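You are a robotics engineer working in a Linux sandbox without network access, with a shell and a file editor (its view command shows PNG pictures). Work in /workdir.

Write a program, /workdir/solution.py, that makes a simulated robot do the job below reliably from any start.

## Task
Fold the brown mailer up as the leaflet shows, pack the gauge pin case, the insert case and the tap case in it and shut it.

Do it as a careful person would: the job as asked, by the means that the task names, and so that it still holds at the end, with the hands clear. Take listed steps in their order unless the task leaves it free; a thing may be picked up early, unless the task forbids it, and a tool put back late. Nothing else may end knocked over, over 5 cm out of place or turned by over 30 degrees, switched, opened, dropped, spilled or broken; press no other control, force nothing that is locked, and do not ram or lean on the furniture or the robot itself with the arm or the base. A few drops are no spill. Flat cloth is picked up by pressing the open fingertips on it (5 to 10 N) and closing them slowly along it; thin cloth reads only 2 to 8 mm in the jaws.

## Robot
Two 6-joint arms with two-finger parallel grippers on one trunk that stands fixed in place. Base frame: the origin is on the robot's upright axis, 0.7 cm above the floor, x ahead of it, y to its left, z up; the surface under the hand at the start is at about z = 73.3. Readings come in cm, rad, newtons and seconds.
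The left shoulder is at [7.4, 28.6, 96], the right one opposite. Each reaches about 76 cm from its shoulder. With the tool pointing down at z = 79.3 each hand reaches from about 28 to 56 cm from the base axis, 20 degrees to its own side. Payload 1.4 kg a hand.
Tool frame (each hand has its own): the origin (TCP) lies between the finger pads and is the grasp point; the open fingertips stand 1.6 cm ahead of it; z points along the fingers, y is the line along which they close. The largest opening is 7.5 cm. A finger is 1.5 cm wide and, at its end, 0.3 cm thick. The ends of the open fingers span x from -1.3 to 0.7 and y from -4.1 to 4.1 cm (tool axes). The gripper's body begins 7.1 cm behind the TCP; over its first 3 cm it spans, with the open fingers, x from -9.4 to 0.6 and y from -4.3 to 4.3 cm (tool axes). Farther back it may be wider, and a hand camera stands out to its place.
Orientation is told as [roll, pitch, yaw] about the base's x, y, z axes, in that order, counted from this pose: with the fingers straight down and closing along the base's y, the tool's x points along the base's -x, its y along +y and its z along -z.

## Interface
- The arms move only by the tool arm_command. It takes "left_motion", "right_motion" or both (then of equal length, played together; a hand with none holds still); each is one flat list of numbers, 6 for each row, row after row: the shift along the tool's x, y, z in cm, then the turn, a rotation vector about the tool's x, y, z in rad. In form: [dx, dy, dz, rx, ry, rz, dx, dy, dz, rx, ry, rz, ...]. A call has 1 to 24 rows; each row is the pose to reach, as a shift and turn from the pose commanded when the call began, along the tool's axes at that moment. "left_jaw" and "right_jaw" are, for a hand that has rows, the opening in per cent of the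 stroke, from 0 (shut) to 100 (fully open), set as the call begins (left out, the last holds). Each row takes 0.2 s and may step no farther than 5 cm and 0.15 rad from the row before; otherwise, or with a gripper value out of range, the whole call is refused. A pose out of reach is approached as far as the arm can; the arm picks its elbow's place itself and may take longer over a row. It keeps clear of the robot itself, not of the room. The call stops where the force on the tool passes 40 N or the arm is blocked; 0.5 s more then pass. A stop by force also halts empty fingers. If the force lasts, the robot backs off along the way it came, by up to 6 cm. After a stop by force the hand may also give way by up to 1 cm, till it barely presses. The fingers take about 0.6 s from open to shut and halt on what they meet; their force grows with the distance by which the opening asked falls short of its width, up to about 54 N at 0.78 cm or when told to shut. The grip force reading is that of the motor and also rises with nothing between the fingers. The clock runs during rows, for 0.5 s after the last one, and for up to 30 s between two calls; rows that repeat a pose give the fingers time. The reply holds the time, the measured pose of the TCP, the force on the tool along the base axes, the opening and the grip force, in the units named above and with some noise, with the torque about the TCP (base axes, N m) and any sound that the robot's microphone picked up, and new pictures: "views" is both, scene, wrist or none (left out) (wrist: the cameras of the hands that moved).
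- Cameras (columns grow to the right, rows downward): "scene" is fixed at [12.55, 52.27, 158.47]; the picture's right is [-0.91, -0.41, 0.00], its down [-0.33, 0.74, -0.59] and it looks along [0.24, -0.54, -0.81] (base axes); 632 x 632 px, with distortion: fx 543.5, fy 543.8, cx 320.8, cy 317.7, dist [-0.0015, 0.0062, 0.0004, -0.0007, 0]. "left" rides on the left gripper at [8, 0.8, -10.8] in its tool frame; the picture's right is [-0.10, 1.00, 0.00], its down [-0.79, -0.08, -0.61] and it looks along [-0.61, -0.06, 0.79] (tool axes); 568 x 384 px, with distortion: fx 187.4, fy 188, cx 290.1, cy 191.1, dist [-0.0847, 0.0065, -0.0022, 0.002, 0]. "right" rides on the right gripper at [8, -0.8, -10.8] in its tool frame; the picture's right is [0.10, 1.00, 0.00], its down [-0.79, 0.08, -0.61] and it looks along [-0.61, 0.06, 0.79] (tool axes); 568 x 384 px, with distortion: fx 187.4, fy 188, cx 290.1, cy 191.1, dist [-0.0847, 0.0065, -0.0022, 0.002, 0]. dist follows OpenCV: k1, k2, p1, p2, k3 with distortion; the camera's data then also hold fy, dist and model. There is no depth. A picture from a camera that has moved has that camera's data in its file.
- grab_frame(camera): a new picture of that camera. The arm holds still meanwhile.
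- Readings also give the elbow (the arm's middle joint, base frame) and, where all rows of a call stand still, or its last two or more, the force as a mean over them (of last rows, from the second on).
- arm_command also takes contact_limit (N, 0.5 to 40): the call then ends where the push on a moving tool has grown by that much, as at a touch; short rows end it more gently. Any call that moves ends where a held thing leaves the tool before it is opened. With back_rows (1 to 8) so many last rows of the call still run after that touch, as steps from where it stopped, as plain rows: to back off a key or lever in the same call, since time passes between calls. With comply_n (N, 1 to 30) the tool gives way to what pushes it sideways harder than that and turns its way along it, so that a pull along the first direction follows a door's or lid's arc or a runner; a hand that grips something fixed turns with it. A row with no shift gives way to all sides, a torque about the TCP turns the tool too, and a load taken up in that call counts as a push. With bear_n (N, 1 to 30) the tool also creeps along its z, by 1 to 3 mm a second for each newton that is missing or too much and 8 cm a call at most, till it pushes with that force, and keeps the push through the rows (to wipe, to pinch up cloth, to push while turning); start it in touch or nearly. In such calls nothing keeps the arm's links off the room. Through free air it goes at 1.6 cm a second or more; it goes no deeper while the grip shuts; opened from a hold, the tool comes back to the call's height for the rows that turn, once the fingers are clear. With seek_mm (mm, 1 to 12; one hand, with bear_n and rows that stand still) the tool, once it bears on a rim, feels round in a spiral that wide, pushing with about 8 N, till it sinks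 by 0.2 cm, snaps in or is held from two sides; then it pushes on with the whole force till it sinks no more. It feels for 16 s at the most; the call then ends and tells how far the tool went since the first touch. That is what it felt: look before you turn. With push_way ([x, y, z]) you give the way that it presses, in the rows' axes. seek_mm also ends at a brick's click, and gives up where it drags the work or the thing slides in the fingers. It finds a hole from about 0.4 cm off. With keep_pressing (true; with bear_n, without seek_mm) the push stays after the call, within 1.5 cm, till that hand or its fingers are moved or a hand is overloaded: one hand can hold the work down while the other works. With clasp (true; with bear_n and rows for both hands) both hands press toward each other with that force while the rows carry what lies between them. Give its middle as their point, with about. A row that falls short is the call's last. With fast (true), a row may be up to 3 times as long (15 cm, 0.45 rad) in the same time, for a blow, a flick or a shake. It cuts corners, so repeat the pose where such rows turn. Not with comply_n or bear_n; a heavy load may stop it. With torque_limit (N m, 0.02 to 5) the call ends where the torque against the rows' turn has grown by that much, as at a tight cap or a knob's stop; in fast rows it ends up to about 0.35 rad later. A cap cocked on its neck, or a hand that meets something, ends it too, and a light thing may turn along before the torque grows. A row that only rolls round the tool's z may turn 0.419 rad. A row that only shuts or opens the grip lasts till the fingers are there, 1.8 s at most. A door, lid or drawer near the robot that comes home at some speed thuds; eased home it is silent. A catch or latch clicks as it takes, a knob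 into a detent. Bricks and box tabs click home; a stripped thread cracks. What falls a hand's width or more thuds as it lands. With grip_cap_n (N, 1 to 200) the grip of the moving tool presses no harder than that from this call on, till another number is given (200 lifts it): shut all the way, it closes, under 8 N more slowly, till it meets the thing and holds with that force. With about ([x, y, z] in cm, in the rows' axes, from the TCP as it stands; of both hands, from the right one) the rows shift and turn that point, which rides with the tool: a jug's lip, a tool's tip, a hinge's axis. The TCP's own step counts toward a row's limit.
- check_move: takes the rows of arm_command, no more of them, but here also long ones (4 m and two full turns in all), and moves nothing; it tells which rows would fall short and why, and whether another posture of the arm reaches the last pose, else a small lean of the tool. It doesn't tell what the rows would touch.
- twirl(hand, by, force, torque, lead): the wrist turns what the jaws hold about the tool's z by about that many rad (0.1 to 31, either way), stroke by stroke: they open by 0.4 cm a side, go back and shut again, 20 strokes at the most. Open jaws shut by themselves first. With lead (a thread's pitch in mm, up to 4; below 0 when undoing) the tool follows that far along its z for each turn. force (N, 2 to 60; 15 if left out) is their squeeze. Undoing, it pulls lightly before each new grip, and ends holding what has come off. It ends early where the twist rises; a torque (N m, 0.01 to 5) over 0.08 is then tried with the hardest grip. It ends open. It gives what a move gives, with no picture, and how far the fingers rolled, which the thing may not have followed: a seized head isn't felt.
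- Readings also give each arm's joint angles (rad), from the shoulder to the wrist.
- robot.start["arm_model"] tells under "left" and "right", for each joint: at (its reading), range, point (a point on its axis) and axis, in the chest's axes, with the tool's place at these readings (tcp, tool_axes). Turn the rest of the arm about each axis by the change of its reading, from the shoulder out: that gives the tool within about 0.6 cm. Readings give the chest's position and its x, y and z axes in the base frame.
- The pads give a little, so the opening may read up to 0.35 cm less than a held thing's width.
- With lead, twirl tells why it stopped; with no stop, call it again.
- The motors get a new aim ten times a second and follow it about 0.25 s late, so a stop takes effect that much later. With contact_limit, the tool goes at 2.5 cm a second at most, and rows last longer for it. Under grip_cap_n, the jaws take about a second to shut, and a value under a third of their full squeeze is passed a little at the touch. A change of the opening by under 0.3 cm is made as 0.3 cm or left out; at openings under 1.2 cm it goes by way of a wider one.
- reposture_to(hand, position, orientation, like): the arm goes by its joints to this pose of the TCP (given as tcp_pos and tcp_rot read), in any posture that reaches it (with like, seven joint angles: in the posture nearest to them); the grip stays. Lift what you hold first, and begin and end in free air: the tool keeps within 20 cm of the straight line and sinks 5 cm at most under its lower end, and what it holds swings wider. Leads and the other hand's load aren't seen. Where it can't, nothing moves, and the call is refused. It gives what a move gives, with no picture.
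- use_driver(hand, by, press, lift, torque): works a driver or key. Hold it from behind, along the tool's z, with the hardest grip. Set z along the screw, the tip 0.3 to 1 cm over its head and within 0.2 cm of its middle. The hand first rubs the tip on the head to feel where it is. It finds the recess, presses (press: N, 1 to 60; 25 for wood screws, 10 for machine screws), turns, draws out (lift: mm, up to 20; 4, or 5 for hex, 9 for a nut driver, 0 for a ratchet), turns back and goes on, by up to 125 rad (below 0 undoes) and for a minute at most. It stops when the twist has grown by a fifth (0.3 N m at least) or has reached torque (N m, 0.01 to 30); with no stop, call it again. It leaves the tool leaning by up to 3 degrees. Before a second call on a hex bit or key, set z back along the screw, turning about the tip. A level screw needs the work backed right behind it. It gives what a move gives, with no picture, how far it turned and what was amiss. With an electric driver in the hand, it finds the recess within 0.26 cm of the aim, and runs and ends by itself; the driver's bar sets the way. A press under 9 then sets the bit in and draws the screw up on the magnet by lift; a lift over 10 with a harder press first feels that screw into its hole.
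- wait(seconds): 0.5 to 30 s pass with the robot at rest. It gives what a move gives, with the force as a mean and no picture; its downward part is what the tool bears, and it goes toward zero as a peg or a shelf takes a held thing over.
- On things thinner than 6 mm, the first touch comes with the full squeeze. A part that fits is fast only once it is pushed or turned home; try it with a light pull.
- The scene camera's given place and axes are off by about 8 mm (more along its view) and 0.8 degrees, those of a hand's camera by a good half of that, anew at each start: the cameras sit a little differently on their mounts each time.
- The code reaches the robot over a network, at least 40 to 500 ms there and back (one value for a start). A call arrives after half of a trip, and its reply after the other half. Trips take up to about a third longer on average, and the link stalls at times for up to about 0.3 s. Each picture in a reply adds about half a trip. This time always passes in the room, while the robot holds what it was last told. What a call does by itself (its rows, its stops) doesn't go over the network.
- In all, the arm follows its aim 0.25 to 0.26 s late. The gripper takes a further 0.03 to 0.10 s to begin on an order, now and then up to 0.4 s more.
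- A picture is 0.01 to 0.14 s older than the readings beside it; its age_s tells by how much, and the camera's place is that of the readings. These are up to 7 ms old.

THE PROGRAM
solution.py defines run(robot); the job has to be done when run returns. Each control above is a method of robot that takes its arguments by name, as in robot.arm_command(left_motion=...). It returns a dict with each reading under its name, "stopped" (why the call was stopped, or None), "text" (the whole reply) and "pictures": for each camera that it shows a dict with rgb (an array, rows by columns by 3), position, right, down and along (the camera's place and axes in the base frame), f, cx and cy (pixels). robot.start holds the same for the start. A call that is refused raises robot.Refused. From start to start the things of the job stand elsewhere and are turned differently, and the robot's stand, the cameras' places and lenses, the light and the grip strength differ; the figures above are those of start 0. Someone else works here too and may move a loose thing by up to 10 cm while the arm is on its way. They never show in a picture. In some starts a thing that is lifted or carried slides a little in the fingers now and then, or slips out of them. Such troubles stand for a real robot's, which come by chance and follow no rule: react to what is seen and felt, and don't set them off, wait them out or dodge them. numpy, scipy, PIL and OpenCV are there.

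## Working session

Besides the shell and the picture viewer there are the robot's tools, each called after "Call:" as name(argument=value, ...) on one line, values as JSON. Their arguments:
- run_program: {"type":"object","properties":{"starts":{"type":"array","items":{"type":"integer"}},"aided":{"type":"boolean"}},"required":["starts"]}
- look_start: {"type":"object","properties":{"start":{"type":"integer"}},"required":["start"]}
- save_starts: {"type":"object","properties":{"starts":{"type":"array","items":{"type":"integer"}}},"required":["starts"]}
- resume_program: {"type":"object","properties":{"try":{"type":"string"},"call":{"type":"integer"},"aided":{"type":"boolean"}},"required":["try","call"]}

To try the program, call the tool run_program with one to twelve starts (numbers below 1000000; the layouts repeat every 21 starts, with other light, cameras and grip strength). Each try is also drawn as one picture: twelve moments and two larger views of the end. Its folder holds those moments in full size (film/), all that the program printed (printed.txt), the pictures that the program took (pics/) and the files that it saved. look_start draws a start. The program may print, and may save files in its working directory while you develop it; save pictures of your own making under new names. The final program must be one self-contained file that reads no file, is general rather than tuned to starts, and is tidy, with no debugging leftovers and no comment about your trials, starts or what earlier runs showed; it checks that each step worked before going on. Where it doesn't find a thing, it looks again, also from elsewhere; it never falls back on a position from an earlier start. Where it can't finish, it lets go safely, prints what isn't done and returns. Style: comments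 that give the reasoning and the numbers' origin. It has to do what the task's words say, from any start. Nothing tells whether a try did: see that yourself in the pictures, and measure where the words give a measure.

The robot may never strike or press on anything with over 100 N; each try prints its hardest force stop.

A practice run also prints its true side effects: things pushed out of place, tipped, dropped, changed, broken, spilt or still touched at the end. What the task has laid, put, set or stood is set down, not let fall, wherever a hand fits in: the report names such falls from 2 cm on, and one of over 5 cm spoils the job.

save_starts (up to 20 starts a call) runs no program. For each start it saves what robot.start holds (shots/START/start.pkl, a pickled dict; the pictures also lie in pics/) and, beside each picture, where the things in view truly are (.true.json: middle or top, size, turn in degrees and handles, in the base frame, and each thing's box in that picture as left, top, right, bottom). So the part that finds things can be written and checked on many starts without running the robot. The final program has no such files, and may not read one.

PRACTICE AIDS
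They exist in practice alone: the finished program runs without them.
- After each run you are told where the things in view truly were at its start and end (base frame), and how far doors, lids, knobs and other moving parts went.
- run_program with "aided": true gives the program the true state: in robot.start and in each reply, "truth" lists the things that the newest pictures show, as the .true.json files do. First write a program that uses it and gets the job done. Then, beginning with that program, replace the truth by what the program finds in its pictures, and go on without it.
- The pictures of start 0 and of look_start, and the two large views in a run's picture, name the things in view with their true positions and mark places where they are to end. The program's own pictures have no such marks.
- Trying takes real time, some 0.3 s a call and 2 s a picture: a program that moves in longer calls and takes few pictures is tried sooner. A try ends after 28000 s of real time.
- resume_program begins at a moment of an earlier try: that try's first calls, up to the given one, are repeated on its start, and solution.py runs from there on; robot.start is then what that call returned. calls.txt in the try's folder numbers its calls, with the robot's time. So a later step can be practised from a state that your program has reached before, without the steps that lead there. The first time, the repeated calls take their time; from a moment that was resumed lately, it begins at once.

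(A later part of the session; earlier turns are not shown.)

```bash
cd /workdir && wc -l src/*.py dev/*.py && cat src/a_base.py
```

```text
   280 src/a_base.py
   396 src/b_vision.py
   248 src/c_motion.py
   180 src/d_survey.py
   236 src/e_plan.py
   145 src/f_walls.py
    20 dev/aid.py
    20 dev/cal1.py
    28 dev/cal2.py
    24 dev/cal3.py
    21 dev/common.py
    13 dev/cs.py
    43 dev/dry.py
    26 dev/e1.py
    26 dev/e2.py
    20 dev/e3.py
    27 dev/e4.py
    19 dev/e5.py
    25 dev/e6.py
    13 dev/e7.py
    29 dev/e8.py
    24 dev/env.py
    23 dev/fmap.py
    20 dev/geo.py
    10 dev/guard.py
    58 dev/harness.py
    28 dev/kin.py
    20 dev/lay.py
    54 dev/lib0.py
    13 dev/m1.py
     7 dev/mk.py
    14 dev/mont.py
    33 dev/outline.py
    13 dev/pics.py
    47 dev/pnp.py
    19 dev/rm.py
    33 dev/sysid.py
     5 dev/t.py
    27 dev/top.py
    16 dev/top2.py
    19 dev/top3.py
    35 dev/vis0.py
    14 dev/x1.py
    17 dev/x2.py
    14 dev/x3.py
    21 dev/x4.py
     6 dev/x5.py
    24 dev/x6.py
     9 dev/zoom.py
  2462 total
"""Folds a flat mailer, packs three cases in it and shuts it.

Lengths are in cm, forces in N, joint angles in rad and crease angles in degrees.
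"""
import itertools
from collections import namedtuple
from functools import partial

import cv2
import numpy as np
from scipy.spatial.transform import Rotation

UP = np.array([0.0, 0.0, 1.0])
SIDE = {"left": 1, "right": -1}
OTHER = {"left": "right", "right": "left"}


class Trouble(Exception):
    """A step cannot be done as things stand."""


# ------------------------------------------------------------------ geometry

def vec(*parts):
    return np.array(parts, float)


def unit(v):
    v = np.asarray(v, float)
    return v / (np.linalg.norm(v, axis=-1, keepdims=True) + 1e-12)


def norm(v):
    return np.linalg.norm(v, axis=-1)


def dot(a, b):
    return (a * b).sum(-1)


def sind(a):
    return np.sin(np.radians(a))


def cosd(a):
    return np.cos(np.radians(a))


def wrap(a):
    return (a + np.pi) % (2 * np.pi) - np.pi


def turn(rotvec):
    return Rotation.from_rotvec(rotvec).as_matrix()


def turn_of(matrix):
    return Rotation.from_matrix(matrix).as_rotvec()


def axes(z, x):
    """Axes with the given z, and x as near to the given one as may be."""
    z = unit(z)
    x = unit(np.asarray(x, float) - z * np.dot(x, z))
    return np.c_[x, np.cross(z, x), z]


# ------------------------------------------------------------------ the arms

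# A hand's pose is that of the point midway between the fingertips, TIP ahead of the TCP.
# push and twist are the force and the torque that it is to put on the work there.
Pose = namedtuple("Pose", "p R push twist", defaults=(np.zeros(3), np.zeros(3)))
TIP = 1.6
STROKE = 7.5

# Link lengths and joint ranges, as robot.start["arm_model"] gives them.
SHOULDER = vec(6, 30, 96)
UPPER_ARM, FOREARM, WRIST_LINK, ELBOW_ZERO = 26.4, 25.225, 7.4, 1.811
WRIST = vec(-4.4, 0, -16.63 - TIP)
Q_LOW = vec(-2.58, -1.535, 0.035, -1.535, 0.035, -2.059)
Q_HIGH = vec(3.01, 2.059, 3.054, 1.535, 3.106, 2.059)

Chain = namedtuple("Chain", "p R points axes")


def chain(side, q):
    """The tip's pose, and a point on and the direction of each joint axis; q is (..., 6)."""
    s = SIDE[side]
    q1, q2, q3, q4, q5, q6 = np.moveaxis(np.asarray(q, float), -1, 0)[..., None]
    out = np.cos(q1) * vec(1, 0, 0) - s * np.sin(q1) * vec(0, 1, 0)
    across = np.cos(q1) * vec(0, 1, 0) + s * np.sin(q1) * vec(1, 0, 0)

    def rising(a):
        return np.cos(a) * out + np.sin(a) * UP

    root = SHOULDER * [1, s, 1] + 0 * out
    shoulder = root + 2 * out
    elbow = shoulder + UPPER_ARM * rising(np.pi / 2 - q2)
    knuckle = elbow + FOREARM * rising(ELBOW_ZERO - q2 - q3)
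    pitch = np.pi / 2 - q2 - q3 - q4
    wrist = knuckle + WRIST_LINK * rising(pitch)
    pivot = rising(pitch + np.pi / 2)
    z = np.sin(q5) * rising(pitch) - s * np.cos(q5) * across
    level = np.sin(q5) * across + s * np.cos(q5) * rising(pitch)
    x = -np.cos(q6) * pivot - s * np.sin(q6) * level
    y = np.cos(q6) * level - s * np.sin(q6) * pivot
    R = np.stack([x, y, z], -1)
    return Chain(wrist - R @ WRIST, R, np.stack([root, shoulder, elbow, knuckle, wrist, wrist], -2),
                 np.stack([-s * UP + 0 * out, across, across, across, s * pivot, -s * z], -2))


def joints_for(side, p, R):
    """Joint angles for tip poses, and how far (rad) they stay inside the arm's limits."""
    s = SIDE[side]
    x, y, z = np.moveaxis(R, -1, 0)
    wrist = p + R @ WRIST - SHOULDER * [1, s, 1]
    out = unit(wrist * [1, 1, 0])
    pitch = np.arctan2(dot(z, out), -z[..., 2]) - np.pi / 2
    pivot = -np.sin(pitch)[..., None] * out + np.cos(pitch)[..., None] * UP
    far = dot(wrist, out) - 2 - WRIST_LINK * np.cos(pitch)
    high = wrist[..., 2] - WRIST_LINK * np.sin(pitch)
    span = np.hypot(far, high)
    bend = np.arccos(np.clip((span ** 2 - UPPER_ARM ** 2 - FOREARM ** 2) / (2 * UPPER_ARM * FOREARM), -1, 1))
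    rise = np.arctan2(high, far) + np.arctan2(FOREARM * np.sin(bend), UPPER_ARM + FOREARM * np.cos(bend))
    q2 = np.pi / 2 - rise
    q3 = ELBOW_ZERO - np.pi / 2 + bend
    q = np.stack([-s * np.arctan2(out[..., 1], out[..., 0]), q2, q3, np.pi / 2 - pitch - q2 - q3,
                  np.arccos(np.clip(s * np.cross(z, out)[..., 2], -1, 1)),
                  np.arctan2(-s * dot(y, pivot), -dot(x, pivot))], -1)
    return q, np.minimum(np.minimum(q - Q_LOW, Q_HIGH - q).min(-1), (UPPER_ARM + FOREARM - span) / 10)


def jacobian(side, q):
    """The tip's shift (cm) and turn for one rad of each joint, 6 x 6."""
    c = chain(side, q)
    return np.r_[np.cross(c.axes, c.p - c.points).T, c.axes.T]


def beads(a, b, count, radius):
    """A row of spheres (x, y, z, r) from a to b."""
    centres = np.linspace(a, b, count, axis=-2)
    return np.concatenate([centres, np.full(centres.shape[:-1] + (1,), radius)], -1)


# Spheres that fill the hand, in the tip's axes, sized from the robot's description and its
# pictures. A finger is a flat triangle: straight on the camera's side, with a heel opposite.
FINGER = np.vstack([beads((0.4, 0.15, -0.15), (-0.4, 0.15, -0.15), 2, 0.15),
                    beads((0.35, 0.25, -1.3), (-1.5, 0.25, -1.3), 3, 0.25),
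                    beads((0.25, 0.35, -2.6), (-2.7, 0.35, -2.6), 3, 0.35),
                    beads((0, 0.65, -4.3), (-4.4, 0.65, -4.3), 4, 0.65),
                    beads((-0.5, 1.1, -7), (-8.3, 1.1, -7), 5, 1.2)])
PALM = np.vstack([beads((-0.5, y, -9.6), (-8.3, y, -9.6), 4, 1.5) for y in (-3.2, 0, 3.2)]
                 + [beads((-4.4, 0, -12.5), (-4.4, 0, -19), 3, 3.3), [(-8.3, 0, -12, 1.6)],
                    beads((0, 0, -13.9), (6, 0, -13.5), 4, 1.0), [(8.7, 0, -13.3, 2.2)]])
TIP_BEADS = 2 * np.count_nonzero(FINGER[:, 2] > -2)
FINGER_BEADS = 2 * len(FINGER)
HAND_BEADS = FINGER_BEADS + len(PALM)


def arm_beads(side, q, opening):
    """Spheres that fill the fingers from the tips on, the rest of the hand and the arm, in that order."""
    c = chain(side, q)
    finger = FINGER + [0, opening / 2, 0, 0]
    local = np.vstack([np.hstack([finger, finger * [1, -1, 1, 1]]).reshape(-1, 4), PALM])
    centres = local[:, :3] @ np.swapaxes(c.R, -1, -2) + c.p[..., None, :]
    hand = np.concatenate([centres, 0 * centres[..., :1] + local[:, 3:]], -1)
    _, shoulder, elbow, knuckle, wrist, _ = np.moveaxis(c.points, -2, 0)
    motor = SIDE[side] * c.axes[..., 4, :]
    along = unit(knuckle - elbow)
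    crank = elbow + 5.8 * np.cross(along, c.axes[..., 1, :]) + 1.4 * along
    return np.concatenate([hand, beads(wrist + 3.5 * motor, wrist + 7 * motor, 2, 3.5),
                           beads(knuckle, knuckle, 1, 4.4), beads(knuckle, crank, 7, 3.5),
                           beads(crank, elbow, 2, 5.2), beads(elbow, (elbow + shoulder) / 2, 4, 3.5)], -2)


# ------------------------------------------------------------------ the mailer

HALF_CARD = 0.15
HALF_DEPTH = 5.4   # from the floor's middle to the front and back creases
HALF_WIDTH = 9.8   # to the side creases
HEIGHT = 5.8

Panel = namedtuple("Panel", "parent outward crease outline")


def blank_panels():
    """The flat blank, measured in its pictures.

    The origin is the floor's middle, y points to the lid, and left is -x. A panel hangs on its
    parent by a crease that lies `crease` from the origin, square to `outward`.
    """
    def mirror(outline):
        return [(-x, y) for x, y in reversed(outline)]

    def flip(outline):
        return [(x, -y) for x, y in reversed(outline)]

    def whole(half):
        return half + mirror(half)

    ear = [(9.5, 5.68), (14.2, 5.68), (14.5, 6.0), (14.5, 9.5), (12.0, 10.85), (9.5, 11.08)]
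    inner = [(21.98, 1.7), (22.25, 1.8), (22.25, 3.8), (21.98, 3.9), (21.98, 4.82), (16.3, 5.15)]
    wing = [(8.7, 11.5), (10.4, 12.1), (11.7, 13.2), (12.9, 14.8), (13.6, 16.3), (13.6, 19.3), (8.7, 21.1)]
    rows = {
        "floor": (None, (0, 1), 0, whole([(9.8, -5.4), (9.8, 5.4)])),
        "front wall": ("floor", (0, -1), 5.4,
                       whole([(0.55, -10.25), (0.95, -10.65), (1.1, -11.2), (9.5, -11.2), (9.5, -5.4)])),
        "back wall": ("floor", (0, 1), 5.4, whole([(9.5, 5.4), (9.5, 11.2)])),
        "lid": ("back wall", (0, 1), 11.2, whole([(8.7, 11.2), (8.7, 21.7)])),
        "tuck flap": ("lid", (0, 1), 21.7,
                      whole([(8.35, 21.7), (8.15, 25.0), (7.8, 25.95), (7.2, 26.55), (6.3, 26.9)])),
    }
    for side, s, place in (("right", 1, list), ("left", -1, mirror)):
        rows[side + " front ear"] = ("front wall", (s, 0), 9.5, place(flip(ear)))
        rows[side + " back ear"] = ("back wall", (s, 0), 9.5, place(ear))
        rows[side + " outer wall"] = ("floor", (s, 0), 9.8,
                                      place([(9.8, -5.55), (15.6, -5.55), (15.6, 5.55), (9.8, 5.55)]))
        rows[side + " wall top"] = (side + " outer wall", (s, 0), 15.6,
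                                    place([(15.6, -5.2), (16.3, -5.2), (16.3, 5.2), (15.6, 5.2)]))
        rows[side + " inner wall"] = (side + " wall top", (s, 0), 16.3, place(flip(inner) + inner))
        rows[side + " lid wing"] = ("lid", (s, 0), 8.7, place(wing))
    return {name: Panel(parent, vec(*outward, 0), crease, np.c_[outline, np.zeros(len(outline))])
            for name, (parent, outward, crease, outline) in rows.items()}


PANELS = blank_panels()
NAMES = list(PANELS)
CREASES = NAMES[1:]
# Maps of the blank at 1 mm a cell, with its origin at cell 300: each panel, and the distance to it.
PANEL_MASKS = np.array([cv2.fillPoly(np.zeros((600, 600), np.uint8), [np.int32(panel.outline[:, :2] * 10 + 300.5)], 1)
                        for panel in PANELS.values()]) > 0
PANEL_AWAY = np.array([cv2.distanceTransform(np.uint8(~mask), cv2.DIST_L2, 5) / 10 for mask in PANEL_MASKS])


class Mailer:
    """The floor's place p and axes R, and the angle of each crease."""

    def __init__(self, p, R, angles=None):
        self.p, self.R = p, R
        self.angles = {**dict.fromkeys(CREASES, 0.0), **(angles or {})}
        self.place = vec(p[0], p[1], np.arctan2(R[1, 0] - R[0, 1], R[0, 0] + R[1, 1]))
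        self.frames = {"floor": (p, R)}
        for name in CREASES:
            parent, outward, crease, _ = PANELS[name]
            origin, M = self.frames[parent]
            bend = cv2.Rodrigues(np.radians(self.angles[name]) * vec(outward[1], -outward[0], 0))[0]
            self.frames[name] = (origin + M @ (outward - bend @ outward) * crease, M @ bend)
        self.origins = np.array([self.frames[name][0] for name in NAMES])
        self.axes = np.array([self.frames[name][1] for name in NAMES])

    def bent(self, angles):
        return Mailer(self.p, self.R, {**self.angles, **angles})

    def put(self, place):
        return Mailer(vec(place[0], place[1], self.p[2]), turn(place[2] * UP), self.angles)

    def tilted(self, degrees, about, lift=0.0):
        """Turned by a rotation vector about a point, both in the floor's axes, and then lifted."""
        R = self.R @ turn(np.radians(degrees))
        return Mailer(self.point(about) - R @ vec(*about) + lift * UP, R, self.angles)

    def point(self, local, panel="floor"):
        origin, M = self.frames[panel]
        return origin + np.asarray(local, float) @ M.T

    def spread(self, points, panels):
        """Where points of the blank are, each on the panel with the given number."""
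        return self.origins[panels] + np.einsum("nij,nj->ni", self.axes[panels], points)

    def pose(self, tip, z, x, push=(0, 0, 0), twist=(0, 0, 0), panel="floor"):
        """A hand's pose, given in the axes of one panel."""
        M = self.frames[panel][1]
        return Pose(self.point(tip, panel), M @ axes(z, x), M @ vec(*push), M @ vec(*twist))

    def distance(self, points):
        """From each point to each panel."""
        local = np.einsum("...nj,njk->...nk", points[..., None, :] - self.origins, self.axes)
        x, y = np.moveaxis(np.clip(local[..., :2] * 10 + 300.5, 0, 599).astype(int), -1, 0)
        aside = PANEL_AWAY[np.arange(len(NAMES)), y, x] + np.maximum(abs(local[..., :2]).max(-1) - 30, 0)
        return np.hypot(aside, local[..., 2]) - HALF_CARD
```

```bash
cd /workdir && cat src/c_motion.py src/e_plan.py
```

```text
# ------------------------------------------------------------------ moving

# The joints are springs with friction. Each stops short of its aim by LAG (rad) and gives way
# by 1 rad for STIFFNESS (N cm), so aims are set ahead by the lag and by the load to be borne.
LAG = vec(5.5, 20, 14, 14, 13.5, 13) / 1000
STIFFNESS = vec(8000, 8000, 8000, 1200, 1000, 1000)
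FINGERS_DOWN = np.diag([-1.0, 1.0, -1.0])
CHEST_LOW, CHEST_HIGH = vec(-10, -42, 84), vec(16, 42, 89.5)
ARM_GAP = 2.0   # the robot refuses to bring its arms much nearer to each other than this


def between(a, b, share):
    return Pose(a.p + (b.p - a.p) * share, a.R @ turn(turn_of(a.R.T @ b.R) * share),
                a.push + (b.push - a.push) * share, a.twist + (b.twist - a.twist) * share)


def apart(a, b):
    return norm(a.p - b.p), norm(turn_of(a.R.T @ b.R))


def shifted(pose, by):
    return Pose(pose.p + by, pose.R)


def gap_between(spheres, others):
    centres = spheres[..., :3]
    square = dot(centres, centres)[..., None] - 2 * centres @ others[:, :3].T + dot(others[:, :3], others[:, :3])
    return ((np.sqrt(abs(square)) - others[:, 3]).min(-1, initial=99) - spheres[..., 3]).min(-1)


def chest_gap(spheres):
    return (norm(spheres[..., :3] - np.clip(spheres[..., :3], CHEST_LOW, CHEST_HIGH)) - spheres[..., 3]).min(-1)


class Arm:
    """What one arm reads, where it is wanted, and what it has been told for that."""

    def __init__(self, side, reply):
        self.side = side
        self.read(reply)
        self.told = self.goal = self.reading
        self.loaded = self.q.copy()
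        self.heading = np.zeros(6)
        self.lead = np.array([-LAG, LAG])

    def read(self, reply):
        R = Rotation.from_euler("xyz", reply[self.side + "_tcp_rot"]).as_matrix() @ FINGERS_DOWN
        self.reading = Pose(reply[self.side + "_tcp_pos"] + TIP * R[:, 2], R)
        self.q = np.delete(reply[self.side + "_joint angles"], 2)   # the third entry is no real joint
        self.opening = reply[self.side + "_gripper_width"]
        self.force = np.array(reply[self.side + "_wrist_force"])

    def ahead(self):
        return self.lead.mean(0) + self.heading * (self.lead[1] - self.lead[0]) / 2

    def aim_for(self, goal, offset):
        """The pose to command next so that the hand truly comes to the goal."""
        q, room = joints_for(self.side, goal.p, goal.R)
        if room < -0.03:
            raise Trouble(f"the {self.side} hand cannot reach {goal.p.round()}")
        loaded = q - offset + jacobian(self.side, q).T @ np.r_[goal.push, goal.twist] / STIFFNESS
        self.heading = np.clip(self.heading + (loaded - self.loaded) / 0.003, -1, 1)
        self.loaded, self.goal = loaded, goal
        return Pose(*chain(self.side, np.clip(loaded + self.ahead(), Q_LOW + 0.01, Q_HIGH - 0.01))[:2])

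    def learn(self):
        """After a move through free air: corrects the lead by what is still missing."""
        miss = self.loaded - self.q
        if abs(miss).max() > 0.04:
            # Too much for friction: after a stop the robot counts from a pose of its own choice.
            self.told = Pose(*chain(self.side, self.q + self.ahead())[:2])
        else:
            self.lead += 0.8 * miss * [self.heading < -0.9, self.heading > 0.9]
            middle, half = self.lead.mean(0), np.clip((self.lead[1] - self.lead[0]) / 2, 0.5 * LAG, 1.8 * LAG)
            self.lead = np.array([middle - half, middle + half])
        self.heading = np.where(abs(miss) > 0.002, np.sign(miss), self.heading)


class Cell:
    """The robot together with what is known of its surroundings."""

    def __init__(self, robot):
        self.robot = robot
        self.arms = {side: Arm(side, robot.start) for side in SIDE}
        self.tracker = Tracker(robot.start, {side: arm.reading for side, arm in self.arms.items()})
        self.bench = self.tracker.bench
        self.obstacles = {"leaflet": np.zeros((0, 4))}
        self.cases = {}
        self.take(robot.start)

    @property
    def mailer(self):
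        return self.tracker.mailer

    def take(self, reply):
        self.reply = reply
        for side, arm in self.arms.items():
            arm.read(reply)

    def joints(self, side):
        return self.arms[side].q + self.tracker.offset(side)

    def pose(self, side):
        """Where the hand truly is, as far as is known."""
        return Pose(*chain(side, self.joints(side))[:2])

    def beads(self, side):
        return arm_beads(side, self.joints(side), self.arms[side].opening)

    def views(self, *cameras):
        for side, arm in self.arms.items():
            self.tracker.moved_to(side, arm.q)
        spheres = np.vstack([self.beads(side) for side in SIDE])
        return [self.tracker.view(name, self.robot.grab_frame(camera=name)["pictures"][name], spheres)
                for name in cameras or ("left", "right", "scene")]

    def move(self, paths, speed=5.0, jaws=None, **options):
        """Takes hands along straight lines through their lists of poses, in step, at so many
        cm/s (a radian counts as 14 cm). jaws gives openings in cm. False if the robot stopped."""
        jaws = jaws or {}
        legs = max(len(path) for path in paths.values())
        aims = {side: [self.arms[side].told] for side in paths}
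        for leg in range(legs):
            ends = {side: (self.arms[side].goal, path[min(leg, len(path) - 1)]) for side, path in paths.items()}
            length = max(max(apart(a, b)[0] + 0.3 * norm(a.push - b.push), 14 * apart(a, b)[1])
                         for a, b in ends.values())
            count = int(length / (0.2 * speed)) + 1
            for share in np.arange(1, count + 1) / count:
                steps = {side: (aims[side][-1], self.arms[side].aim_for(between(a, b, share), self.tracker.offset(side)))
                         for side, (a, b) in ends.items()}
                # A row may step 5 cm and 0.15 rad at most.
                parts = int(max(max(apart(a, b)[0] / 4.5, apart(a, b)[1] / 0.135) for a, b in steps.values())) + 1
                for side, (a, b) in steps.items():
                    aims[side] += [between(a, b, k / parts) for k in range(1, parts + 1)]
        aims = {side: rows[1:] for side, rows in aims.items()}
        while any(aims.values()):
            # Rotation vectors get ambiguous near half a turn, so a call turns by 2 rad at most.
            count = min([24] + [k for side, rows in aims.items() for k, row in enumerate(rows[:24])
                                if apart(self.arms[side].told, row)[1] > 2])
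            if not self.send({side: rows[:count] for side, rows in aims.items()}, jaws, options):
                return False
            aims, jaws = {side: rows[count:] for side, rows in aims.items()}, {}
        return True

    def send(self, aims, jaws, options):
        call = {side + "_jaw": float(np.clip(100 * opening / STROKE, 0, 100)) for side, opening in jaws.items()}
        for side, rows in aims.items():
            p, R = self.arms[side].told[:2]
            call[side + "_motion"] = [float(v) for row in rows for v in np.r_[
                (row.p - TIP * row.R[:, 2] - p + TIP * R[:, 2]) @ R, turn_of(R.T @ row.R)]]
        self.take(self.robot.arm_command(**call, **options))
        cut_short = bool(self.reply["stopped"]) or "out of reach" in self.reply["text"]
        for side, rows in aims.items():
            arm = self.arms[side]
            arm.told = rows[-1]
            if self.reply["stopped"] or f"{side} hand out of reach" in self.reply["text"]:
                arm.told, arm.goal, arm.loaded = arm.reading, self.pose(side), arm.q
        return not cut_short

    def grip(self, side, opening, **options):
        """Sets the jaws and gives them a second."""
        self.move({side: [self.arms[side].goal] * 4}, jaws={side: opening}, **options)
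        return self.arms[side].opening

    def settle(self, *sides, within=0.12):
        """Works off what friction has left of a move through free air."""
        for attempt in range(4):
            off = [side for side in sides if apart(self.pose(side), self.arms[side].goal)[0] > within]
            for side in off:
                arm = self.arms[side]
                arm.learn()
                wanted = joints_for(side, *arm.goal[:2])[0] - self.tracker.offset(side)
                arm.heading = np.where(abs(wanted - arm.q) > 0.002, np.sign(wanted - arm.q), arm.heading)
                arm.loaded = wanted
            if not off:
                return
            self.move({side: [self.arms[side].goal] * 2 for side in off})

    def clearance(self, side, q, opening):
        """The least gap between an arm at the postures q and all else."""
        spheres = arm_beads(side, q, opening)
        others = np.vstack([self.beads(OTHER[side]) + [0, 0, 0, ARM_GAP - 1], *self.obstacles.values()])
        return np.min([chest_gap(spheres), gap_between(spheres, others), self.work_gap(spheres, self.mailer)], 0)

    def work_gap(self, spheres, mailer):
        """The least gap between spheres and the bench or the mailer."""
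        gaps = np.minimum(spheres[..., 2] - self.bench.z, mailer.distance(spheres[..., :3]).min(-1))
        return (gaps - spheres[..., 3]).min(-1)

    def route(self, side, start, end, opening):
        """Postures from start to end that keep 1.5 cm from everything, except next to the two ends."""
        tight = self.clearance(side, np.array([start, end]), opening)

        def line(a, b, step=0.035):
            return np.linspace(a, b, int(norm((a - b) * [1, 1, 1, 0.6, 0.5, 0.3]) / step) + 2)

        def free(a, b):
            for q in (line(a, b, 0.15), line(a, b)):
                need = np.minimum(tight[0] + 4 * norm(q - start), tight[1] + 4 * norm(q - end)) - 0.4
                if (self.clearance(side, q, opening) < np.minimum(need, 1.5)).any():
                    return False
            return True

        # Two trees of free straight lines grow from the ends till one line joins them.
        rng = np.random.default_rng(0)
        trees, way = ([[start]], [[end]]), [start, end] if free(start, end) else None
        for attempt in range(600):
            if way:
                break
            own, other = trees[attempt % 2], trees[1 - attempt % 2]
            branch = own[rng.integers(len(own))]
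            toward = (PARKED, (start + end) / 2)[rng.integers(2)]
            q = branch[-1] + (toward - branch[-1]) * rng.random() + rng.normal(0, rng.uniform(0.05, 0.45), 6)
            q = np.clip(q, Q_LOW + 0.08, Q_HIGH - 0.08)
            if free(branch[-1], q):
                own.append(branch + [q])
                partner = min(other, key=lambda known: norm(known[-1] - q))
                if free(q, partner[-1]):
                    way = (own[-1] + partner[::-1])[::1 - 2 * (attempt % 2)]
        if not way:
            raise Trouble(f"no free way for the {side} hand")
        k = 1
        while k < len(way) - 1:
            if free(way[k - 1], way[k + 1]):
                del way[k]
            else:
                k += 1
        return np.concatenate([line(a, b, 0.06)[1:] for a, b in zip(way, way[1:])])

    def travel(self, side, goal, opening=None):
        """Takes a hand through free air to a pose, around whatever is in the way."""
        arm = self.arms[side]
        end, room = joints_for(side, goal.p, goal.R)
        if room < 0:
            raise Trouble(f"the {side} hand cannot reach {goal.p.round()}")
        start = np.clip(self.joints(side), Q_LOW, Q_HIGH)
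        way = chain(side, self.route(side, start, end, max(arm.opening, opening or 0)))
        self.tracker.moved_to(side, end - self.tracker.offset(side))
        if not self.move({side: [Pose(p, R) for p, R in zip(way.p, way.R)] + [goal]}, 22,
                         {} if opening is None else {side: opening}):
            raise Trouble(f"the {side} hand was stopped on its way")
        self.settle(side, within=0.8)


# A posture high up on the arm's own side, from which its camera overlooks the middle of the bench.
PARKED = joints_for("left", vec(37, 17, 97), axes((0.3, -0.45, -1), (-0.6, 1, 0)))[0]


# ------------------------------------------------------------------ planning

# A stroke of work is a list of keys: a hand's pose and opening, the mailer's shape by then, and
# the other hand's pose while it holds the mailer. A way to do a stroke names the working hand,
# and makes the keys for a given mailer.
Key = namedtuple("Key", "pose opening mailer hold", defaults=(None,))
Way = namedtuple("Way", "side make")

PLACES = np.array(list(itertools.product(np.arange(30, 55, 2.0), np.arange(-20, 25, 4.0),
                                         np.radians(np.arange(-210, 31, 10)))))
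BLANK_MIDDLE = vec(0, 4.5, 0)   # centre of the least circle round the flat blank


def ways(make, sides=SIDE, **choices):
    return [Way(side, partial(make, **dict(zip(choices, values))))
            for values in itertools.product(*choices.values()) for side in sides]


def stacked(keys):
    return np.array([key.pose.p for key in keys]), np.array([key.pose.R for key in keys])


def ease(cell, side, p, R):
    """How freely an arm passes through poses (..., K): its least room at the joints' limits
    (0.1 rad counts 1) and at the chest (1 is 2 cm). A low fingertip must be over the bench."""
    q, room = joints_for(side, p, R)
    over_bench = np.where(p[..., 2] < cell.bench.z + 0.6, cell.bench.inward(p) - 4, 9)
    result = np.minimum(10 * room, over_bench).min(-1) - 9.0 * (abs(np.diff(q[..., 5])) > 2).any(-1)
    result, some = np.array(result), result > 0
    result[some] = np.minimum(result[some], chest_gap(arm_beads(side, q[some], 0)).min(-1) - 1)
    return result


def swept(side, keys):
    """The arm's beads at each key."""
    return np.array([arm_beads(side, q, key.opening) for q, key in zip(joints_for(side, *stacked(keys))[0], keys)])


def margin(cell, side, keys, first=FINGER_BEADS):
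    """A stroke's least room to spare, from the bead `first` on. 1 is just enough, 3 plenty."""
    result = min(ease(cell, side, *stacked(keys)), 3)
    if result > 0:
        for spheres, key in zip(swept(side, keys), keys):
            result = min(result, 0.5 + 2 * cell.work_gap(spheres[first:], key.mailer),
                         gap_between(spheres, cell.obstacles["leaflet"]) - 1)
    return result


def holding(keys):
    """The same stroke as the holding hand sees it."""
    return [Key(key.hold, 0.3, key.mailer) for key in keys if key.hold]


def joint_margin(cell, side, keys):
    """The margin of both hands, and between them."""
    result, held = margin(cell, side, keys), holding(keys)
    if held and result > 0:
        gaps = map(gap_between, swept(side, [key for key in keys if key.hold]), swept(OTHER[side], held))
        result = min(result, margin(cell, OTHER[side], held), min(gaps) - ARM_GAP - 0.5)
    return result


def ranked(cell, options, mailer):
    """(margin, way) for the ways that will do, the best first."""
    rated = [(joint_margin(cell, way.side, way.make(mailer)), way) for way in options]
    return sorted((pair for pair in rated if pair[0] >= 1), key=lambda pair: -pair[0])


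def carried_to(mailer, places, points):
    """Where points that ride with the mailer come to lie for each of its places."""
    spin = turn((places[:, 2:] - mailer.place[2]) * UP)
    return (points - mailer.p * [1, 1, 0]) @ spin.transpose(0, 2, 1) + places[:, None] * [1, 1, 0], spin


def ease_at(cell, side, keys, places):
    if not keys:
        return 9
    p, R = stacked(keys)
    p, spin = carried_to(cell.mailer, places, p)
    return ease(cell, side, p, spin[:, None] @ R)


def outline_beads(mailer, places):
    points = carried_to(mailer, places, mailer.spread(EDGE_POINT[::6], EDGE_PANEL[::6]))[0]
    return np.concatenate([points, 0.5 + 0 * points[..., :1]], -1)


def standing_room(cell, mailer, places):
    """How well the mailer stays on the bench and off the leaflet at each place; 1 is enough."""
    room = cell.bench.inward(carried_to(mailer, places, mailer.point([BLANK_MIDDLE / 2]))[0][:, 0]) - 7.5
    return np.minimum(room, [gap_between(spheres, cell.obstacles["leaflet"][::6]) - 1
                             for spheres in outline_beads(mailer, places)])


def arrange(cell, *strokes):
    """Moves the mailer, if need be, to where each stroke has a way that will do.
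    Returns those of the first stroke, the best first."""
    for attempt in range(12):
        mailer = cell.mailer
        here = [ranked(cell, options, mailer) for options in strokes]
        if all(here):
            return [way for _, way in here[0]]
        room = np.minimum(standing_room(cell, mailer, PLACES) + 1, 3)
        for options in strokes:
            some, best = room > 1, 0
            for way in options:
                keys = way.make(mailer)
                best = np.maximum(best, np.minimum(ease_at(cell, way.side, keys, PLACES[some]),
                                                   ease_at(cell, OTHER[way.side], holding(keys), PLACES[some])))
            room[some] = np.minimum(room[some], best)
        cost = norm((PLACES - mailer.place)[:, :2]) / 12 + abs(wrap(PLACES[:, 2] - mailer.place[2])) - 1.5 * room
        goal = next((PLACES[k] for k in np.argsort(cost + 99 * (room < 1.2))[:60]
                     if all(ranked(cell, options, mailer.put(PLACES[k])) for options in strokes)), None)
        if goal is not None:
            shift_mailer(cell, goal)
        elif len(strokes) > 1:
            strokes = strokes[:-1]
        else:
            break
    raise Trouble("the mailer cannot be brought within reach")


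def watching(cell, side, target, swing):
    """A pose high up, with the arm swung so many degrees inward, whose camera faces the target."""
    out = vec(cosd(swing), -SIDE[side] * sind(swing), 0)
    tip = SHOULDER * [1, SIDE[side], 0] + 32 * out + (cell.bench.z + 23) * UP
    sight = unit((target - tip) * [1, 1, 0])
    return Pose(tip, axes(0.25 * out + 0.25 * sight - UP, -sight - 0.7 * out))


def stand_by(cell, side, keys=(), target=None):
    """Takes an idle hand out of the way of the other hand's keys, to where it can watch."""
    others = np.vstack([cell.beads(OTHER[side]), *(swept(OTHER[side], keys) if keys else ())])
    for swing in range(20, -70, -15):
        pose = watching(cell, side, cell.mailer.p if target is None else target, swing)
        spheres = swept(side, [Key(pose, STROKE, None)])[0]
        if min([gap_between(spheres, others) - ARM_GAP - 2, cell.work_gap(spheres, cell.mailer)]
               + [cell.work_gap(spheres, key.mailer) for key in keys]) > 3:
            break
    if apart(pose, cell.pose(side))[0] > 2:
        cell.travel(side, pose)


def approach(cell, way):
    """Brings a hand to its first key, and corrects it by what the cameras see from there.
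    Returns the keys for the mailer as it now lies."""
    keys = way.make(cell.mailer)
    cell.travel(way.side, keys[0].pose, keys[0].opening)
    look(cell)
    fresh = way.make(cell.mailer)
    if apart(fresh[0].pose, keys[0].pose)[0] > 1.5:
        raise Trouble("the mailer is not where it was")
    cell.move({way.side: [fresh[0].pose]})
    cell.settle(way.side)
    return fresh


def follow(cell, side, keys, speed=4.0, **options):
    if not cell.move({side: [key.pose for key in keys]}, speed, **options):
        raise Trouble(f"the {side} hand was stopped")


def withdraw(cell, side, far=3.0, opening=None):
    """Takes the load off a hand and draws it back along its fingers."""
    goal = cell.arms[side].goal
    if opening is not None:
        cell.move({side: [shifted(goal, 0)]}, 8)
        cell.grip(side, opening)
    cell.move({side: [shifted(goal, 0), shifted(goal, -far * goal.R[:, 2])]}, 8)


# ------------------------------------------------------------------ moving the mailer

DRAG_PRESS = 8.0        # clearly more than the joints' friction
BENCH_FRICTION = 0.5
DRAG_SPOTS = [vec(x, y, HALF_CARD) for x, y in ((-19, 0), (19, 0), (-12.5, 0), (12.5, 0), (0, 0), (-6, -8), (6, -8),
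                                                (-6, 8), (6, 8), (-6, 17), (6, 17), (0, 24))]


def upright(side, tip, push=(0, 0, 0)):
    """The hand pointing down with its camera toward its shoulder; far out it leans to reach."""
    out = (tip - SHOULDER * [1, SIDE[side], 1]) * [1, 1, 0]
    lean = np.clip((norm(out) - 36) * 1.5, 0, 50)
    return Pose(tip, axes(sind(lean) * unit(out) - cosd(lean) * UP, -out), vec(*push))


def drag_keys(side, mailer, places, spot):
    tips = carried_to(mailer, places, mailer.point([spot]))[0][:, 0]
    pushes = DRAG_PRESS * (BENCH_FRICTION * unit(np.gradient(tips, axis=0)) - UP)
    poses = [upright(side, tips[0] + 2 * UP), upright(side, tips[0]), upright(side, tips[0], -DRAG_PRESS * UP)]
    poses += [upright(side, tip, push) for tip, push in zip(tips, pushes)]
    poses += [upright(side, tips[-1], -DRAG_PRESS * UP), upright(side, tips[-1]), upright(side, tips[-1] + 3 * UP)]
    return [Key(pose, 0, mailer.put(place)) for pose, place in zip(poses, [places[0]] * 3 + [*places] + [places[-1]] * 3)]


def plan_drag(cell, goal):
    """The longest drag toward a place that two fingertips can make: its places, and both hands' keys."""
    mailer = cell.mailer
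    start, end = mailer.point(BLANK_MIDDLE), mailer.put(goal).point(BLANK_MIDDLE)
    swing = wrap(goal[2] - mailer.place[2])
    spots = [spot for spot in DRAG_SPOTS if mailer.distance(mailer.point(spot)).min() < 0.1]
    least = min(standing_room(cell, mailer, mailer.place[None])[0] - 0.3, 0.5)
    detours = sorted(itertools.product((-8, -4, 0, 4, 8), (-12, -6, 0, 6, 12), [0]), key=norm)
    for limit, detour in itertools.product((1.3, 0.9, 0.5, 0.0), detours):
        shares = np.linspace(0, 1, 6)[:, None]
        yaws = mailer.place[2] + np.clip(swing, -limit, limit) * shares
        places = start + (end + detour - start) * shares - turn(yaws * UP) @ BLANK_MIDDLE
        places[:, 2:] = yaws
        if standing_room(cell, mailer, places).min() < least or norm((places[-1] - places[0]) * [1, 1, 15]) < 0.5:
            continue
        strokes = {side: [drag_keys(side, mailer, places, spot) for spot in spots] for side in SIDE}
        strokes = [[(keys, swept(side, keys)) for keys in strokes[side] if margin(cell, side, keys, TIP_BEADS) > 1]
                   for side in SIDE]
        pairs = [(norm(left[1].pose.p - right[1].pose.p), left, right)
                 for (left, own), (right, other) in itertools.product(*strokes)
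                 if min(map(gap_between, own, other)) > ARM_GAP + 2]
        span, left, right = max(pairs, key=lambda pair: pair[0], default=(0, 0, 0))
        if span > 17:   # wide enough to turn the blank with little force
            return places, {"left": left, "right": right}
    raise Trouble("the blank cannot be dragged from where it lies")


def shift_mailer(cell, goal):
    """Moves the mailer toward a place, as far as one stroke takes it."""
    places, strokes = plan_drag(cell, goal)
    print('  drag',cell.mailer.place*[1,1,57.3],places[-1]*[1,1,57.3],'goal',goal*[1,1,57.3])
    for side in sorted(SIDE, key=lambda side: -gap_between(swept(side, strokes[side])[0], cell.beads(OTHER[side]))):
        cell.travel(side, strokes[side][0].pose, 0)
    look(cell)
    if norm((cell.mailer.place - places[0]) * [1, 1, 0]) + 20 * abs(wrap(cell.mailer.place - places[0])[2]) < 1.5:
        cell.move({side: [key.pose for key in keys] for side, keys in strokes.items()}, 7)
        cell.tracker.reset(cell.tracker.AT["place"], places[-1], [2, 2, 0.15])
        look(cell, shift=4)
        tell(cell,f'dragged {cell.match:.2f}')
```

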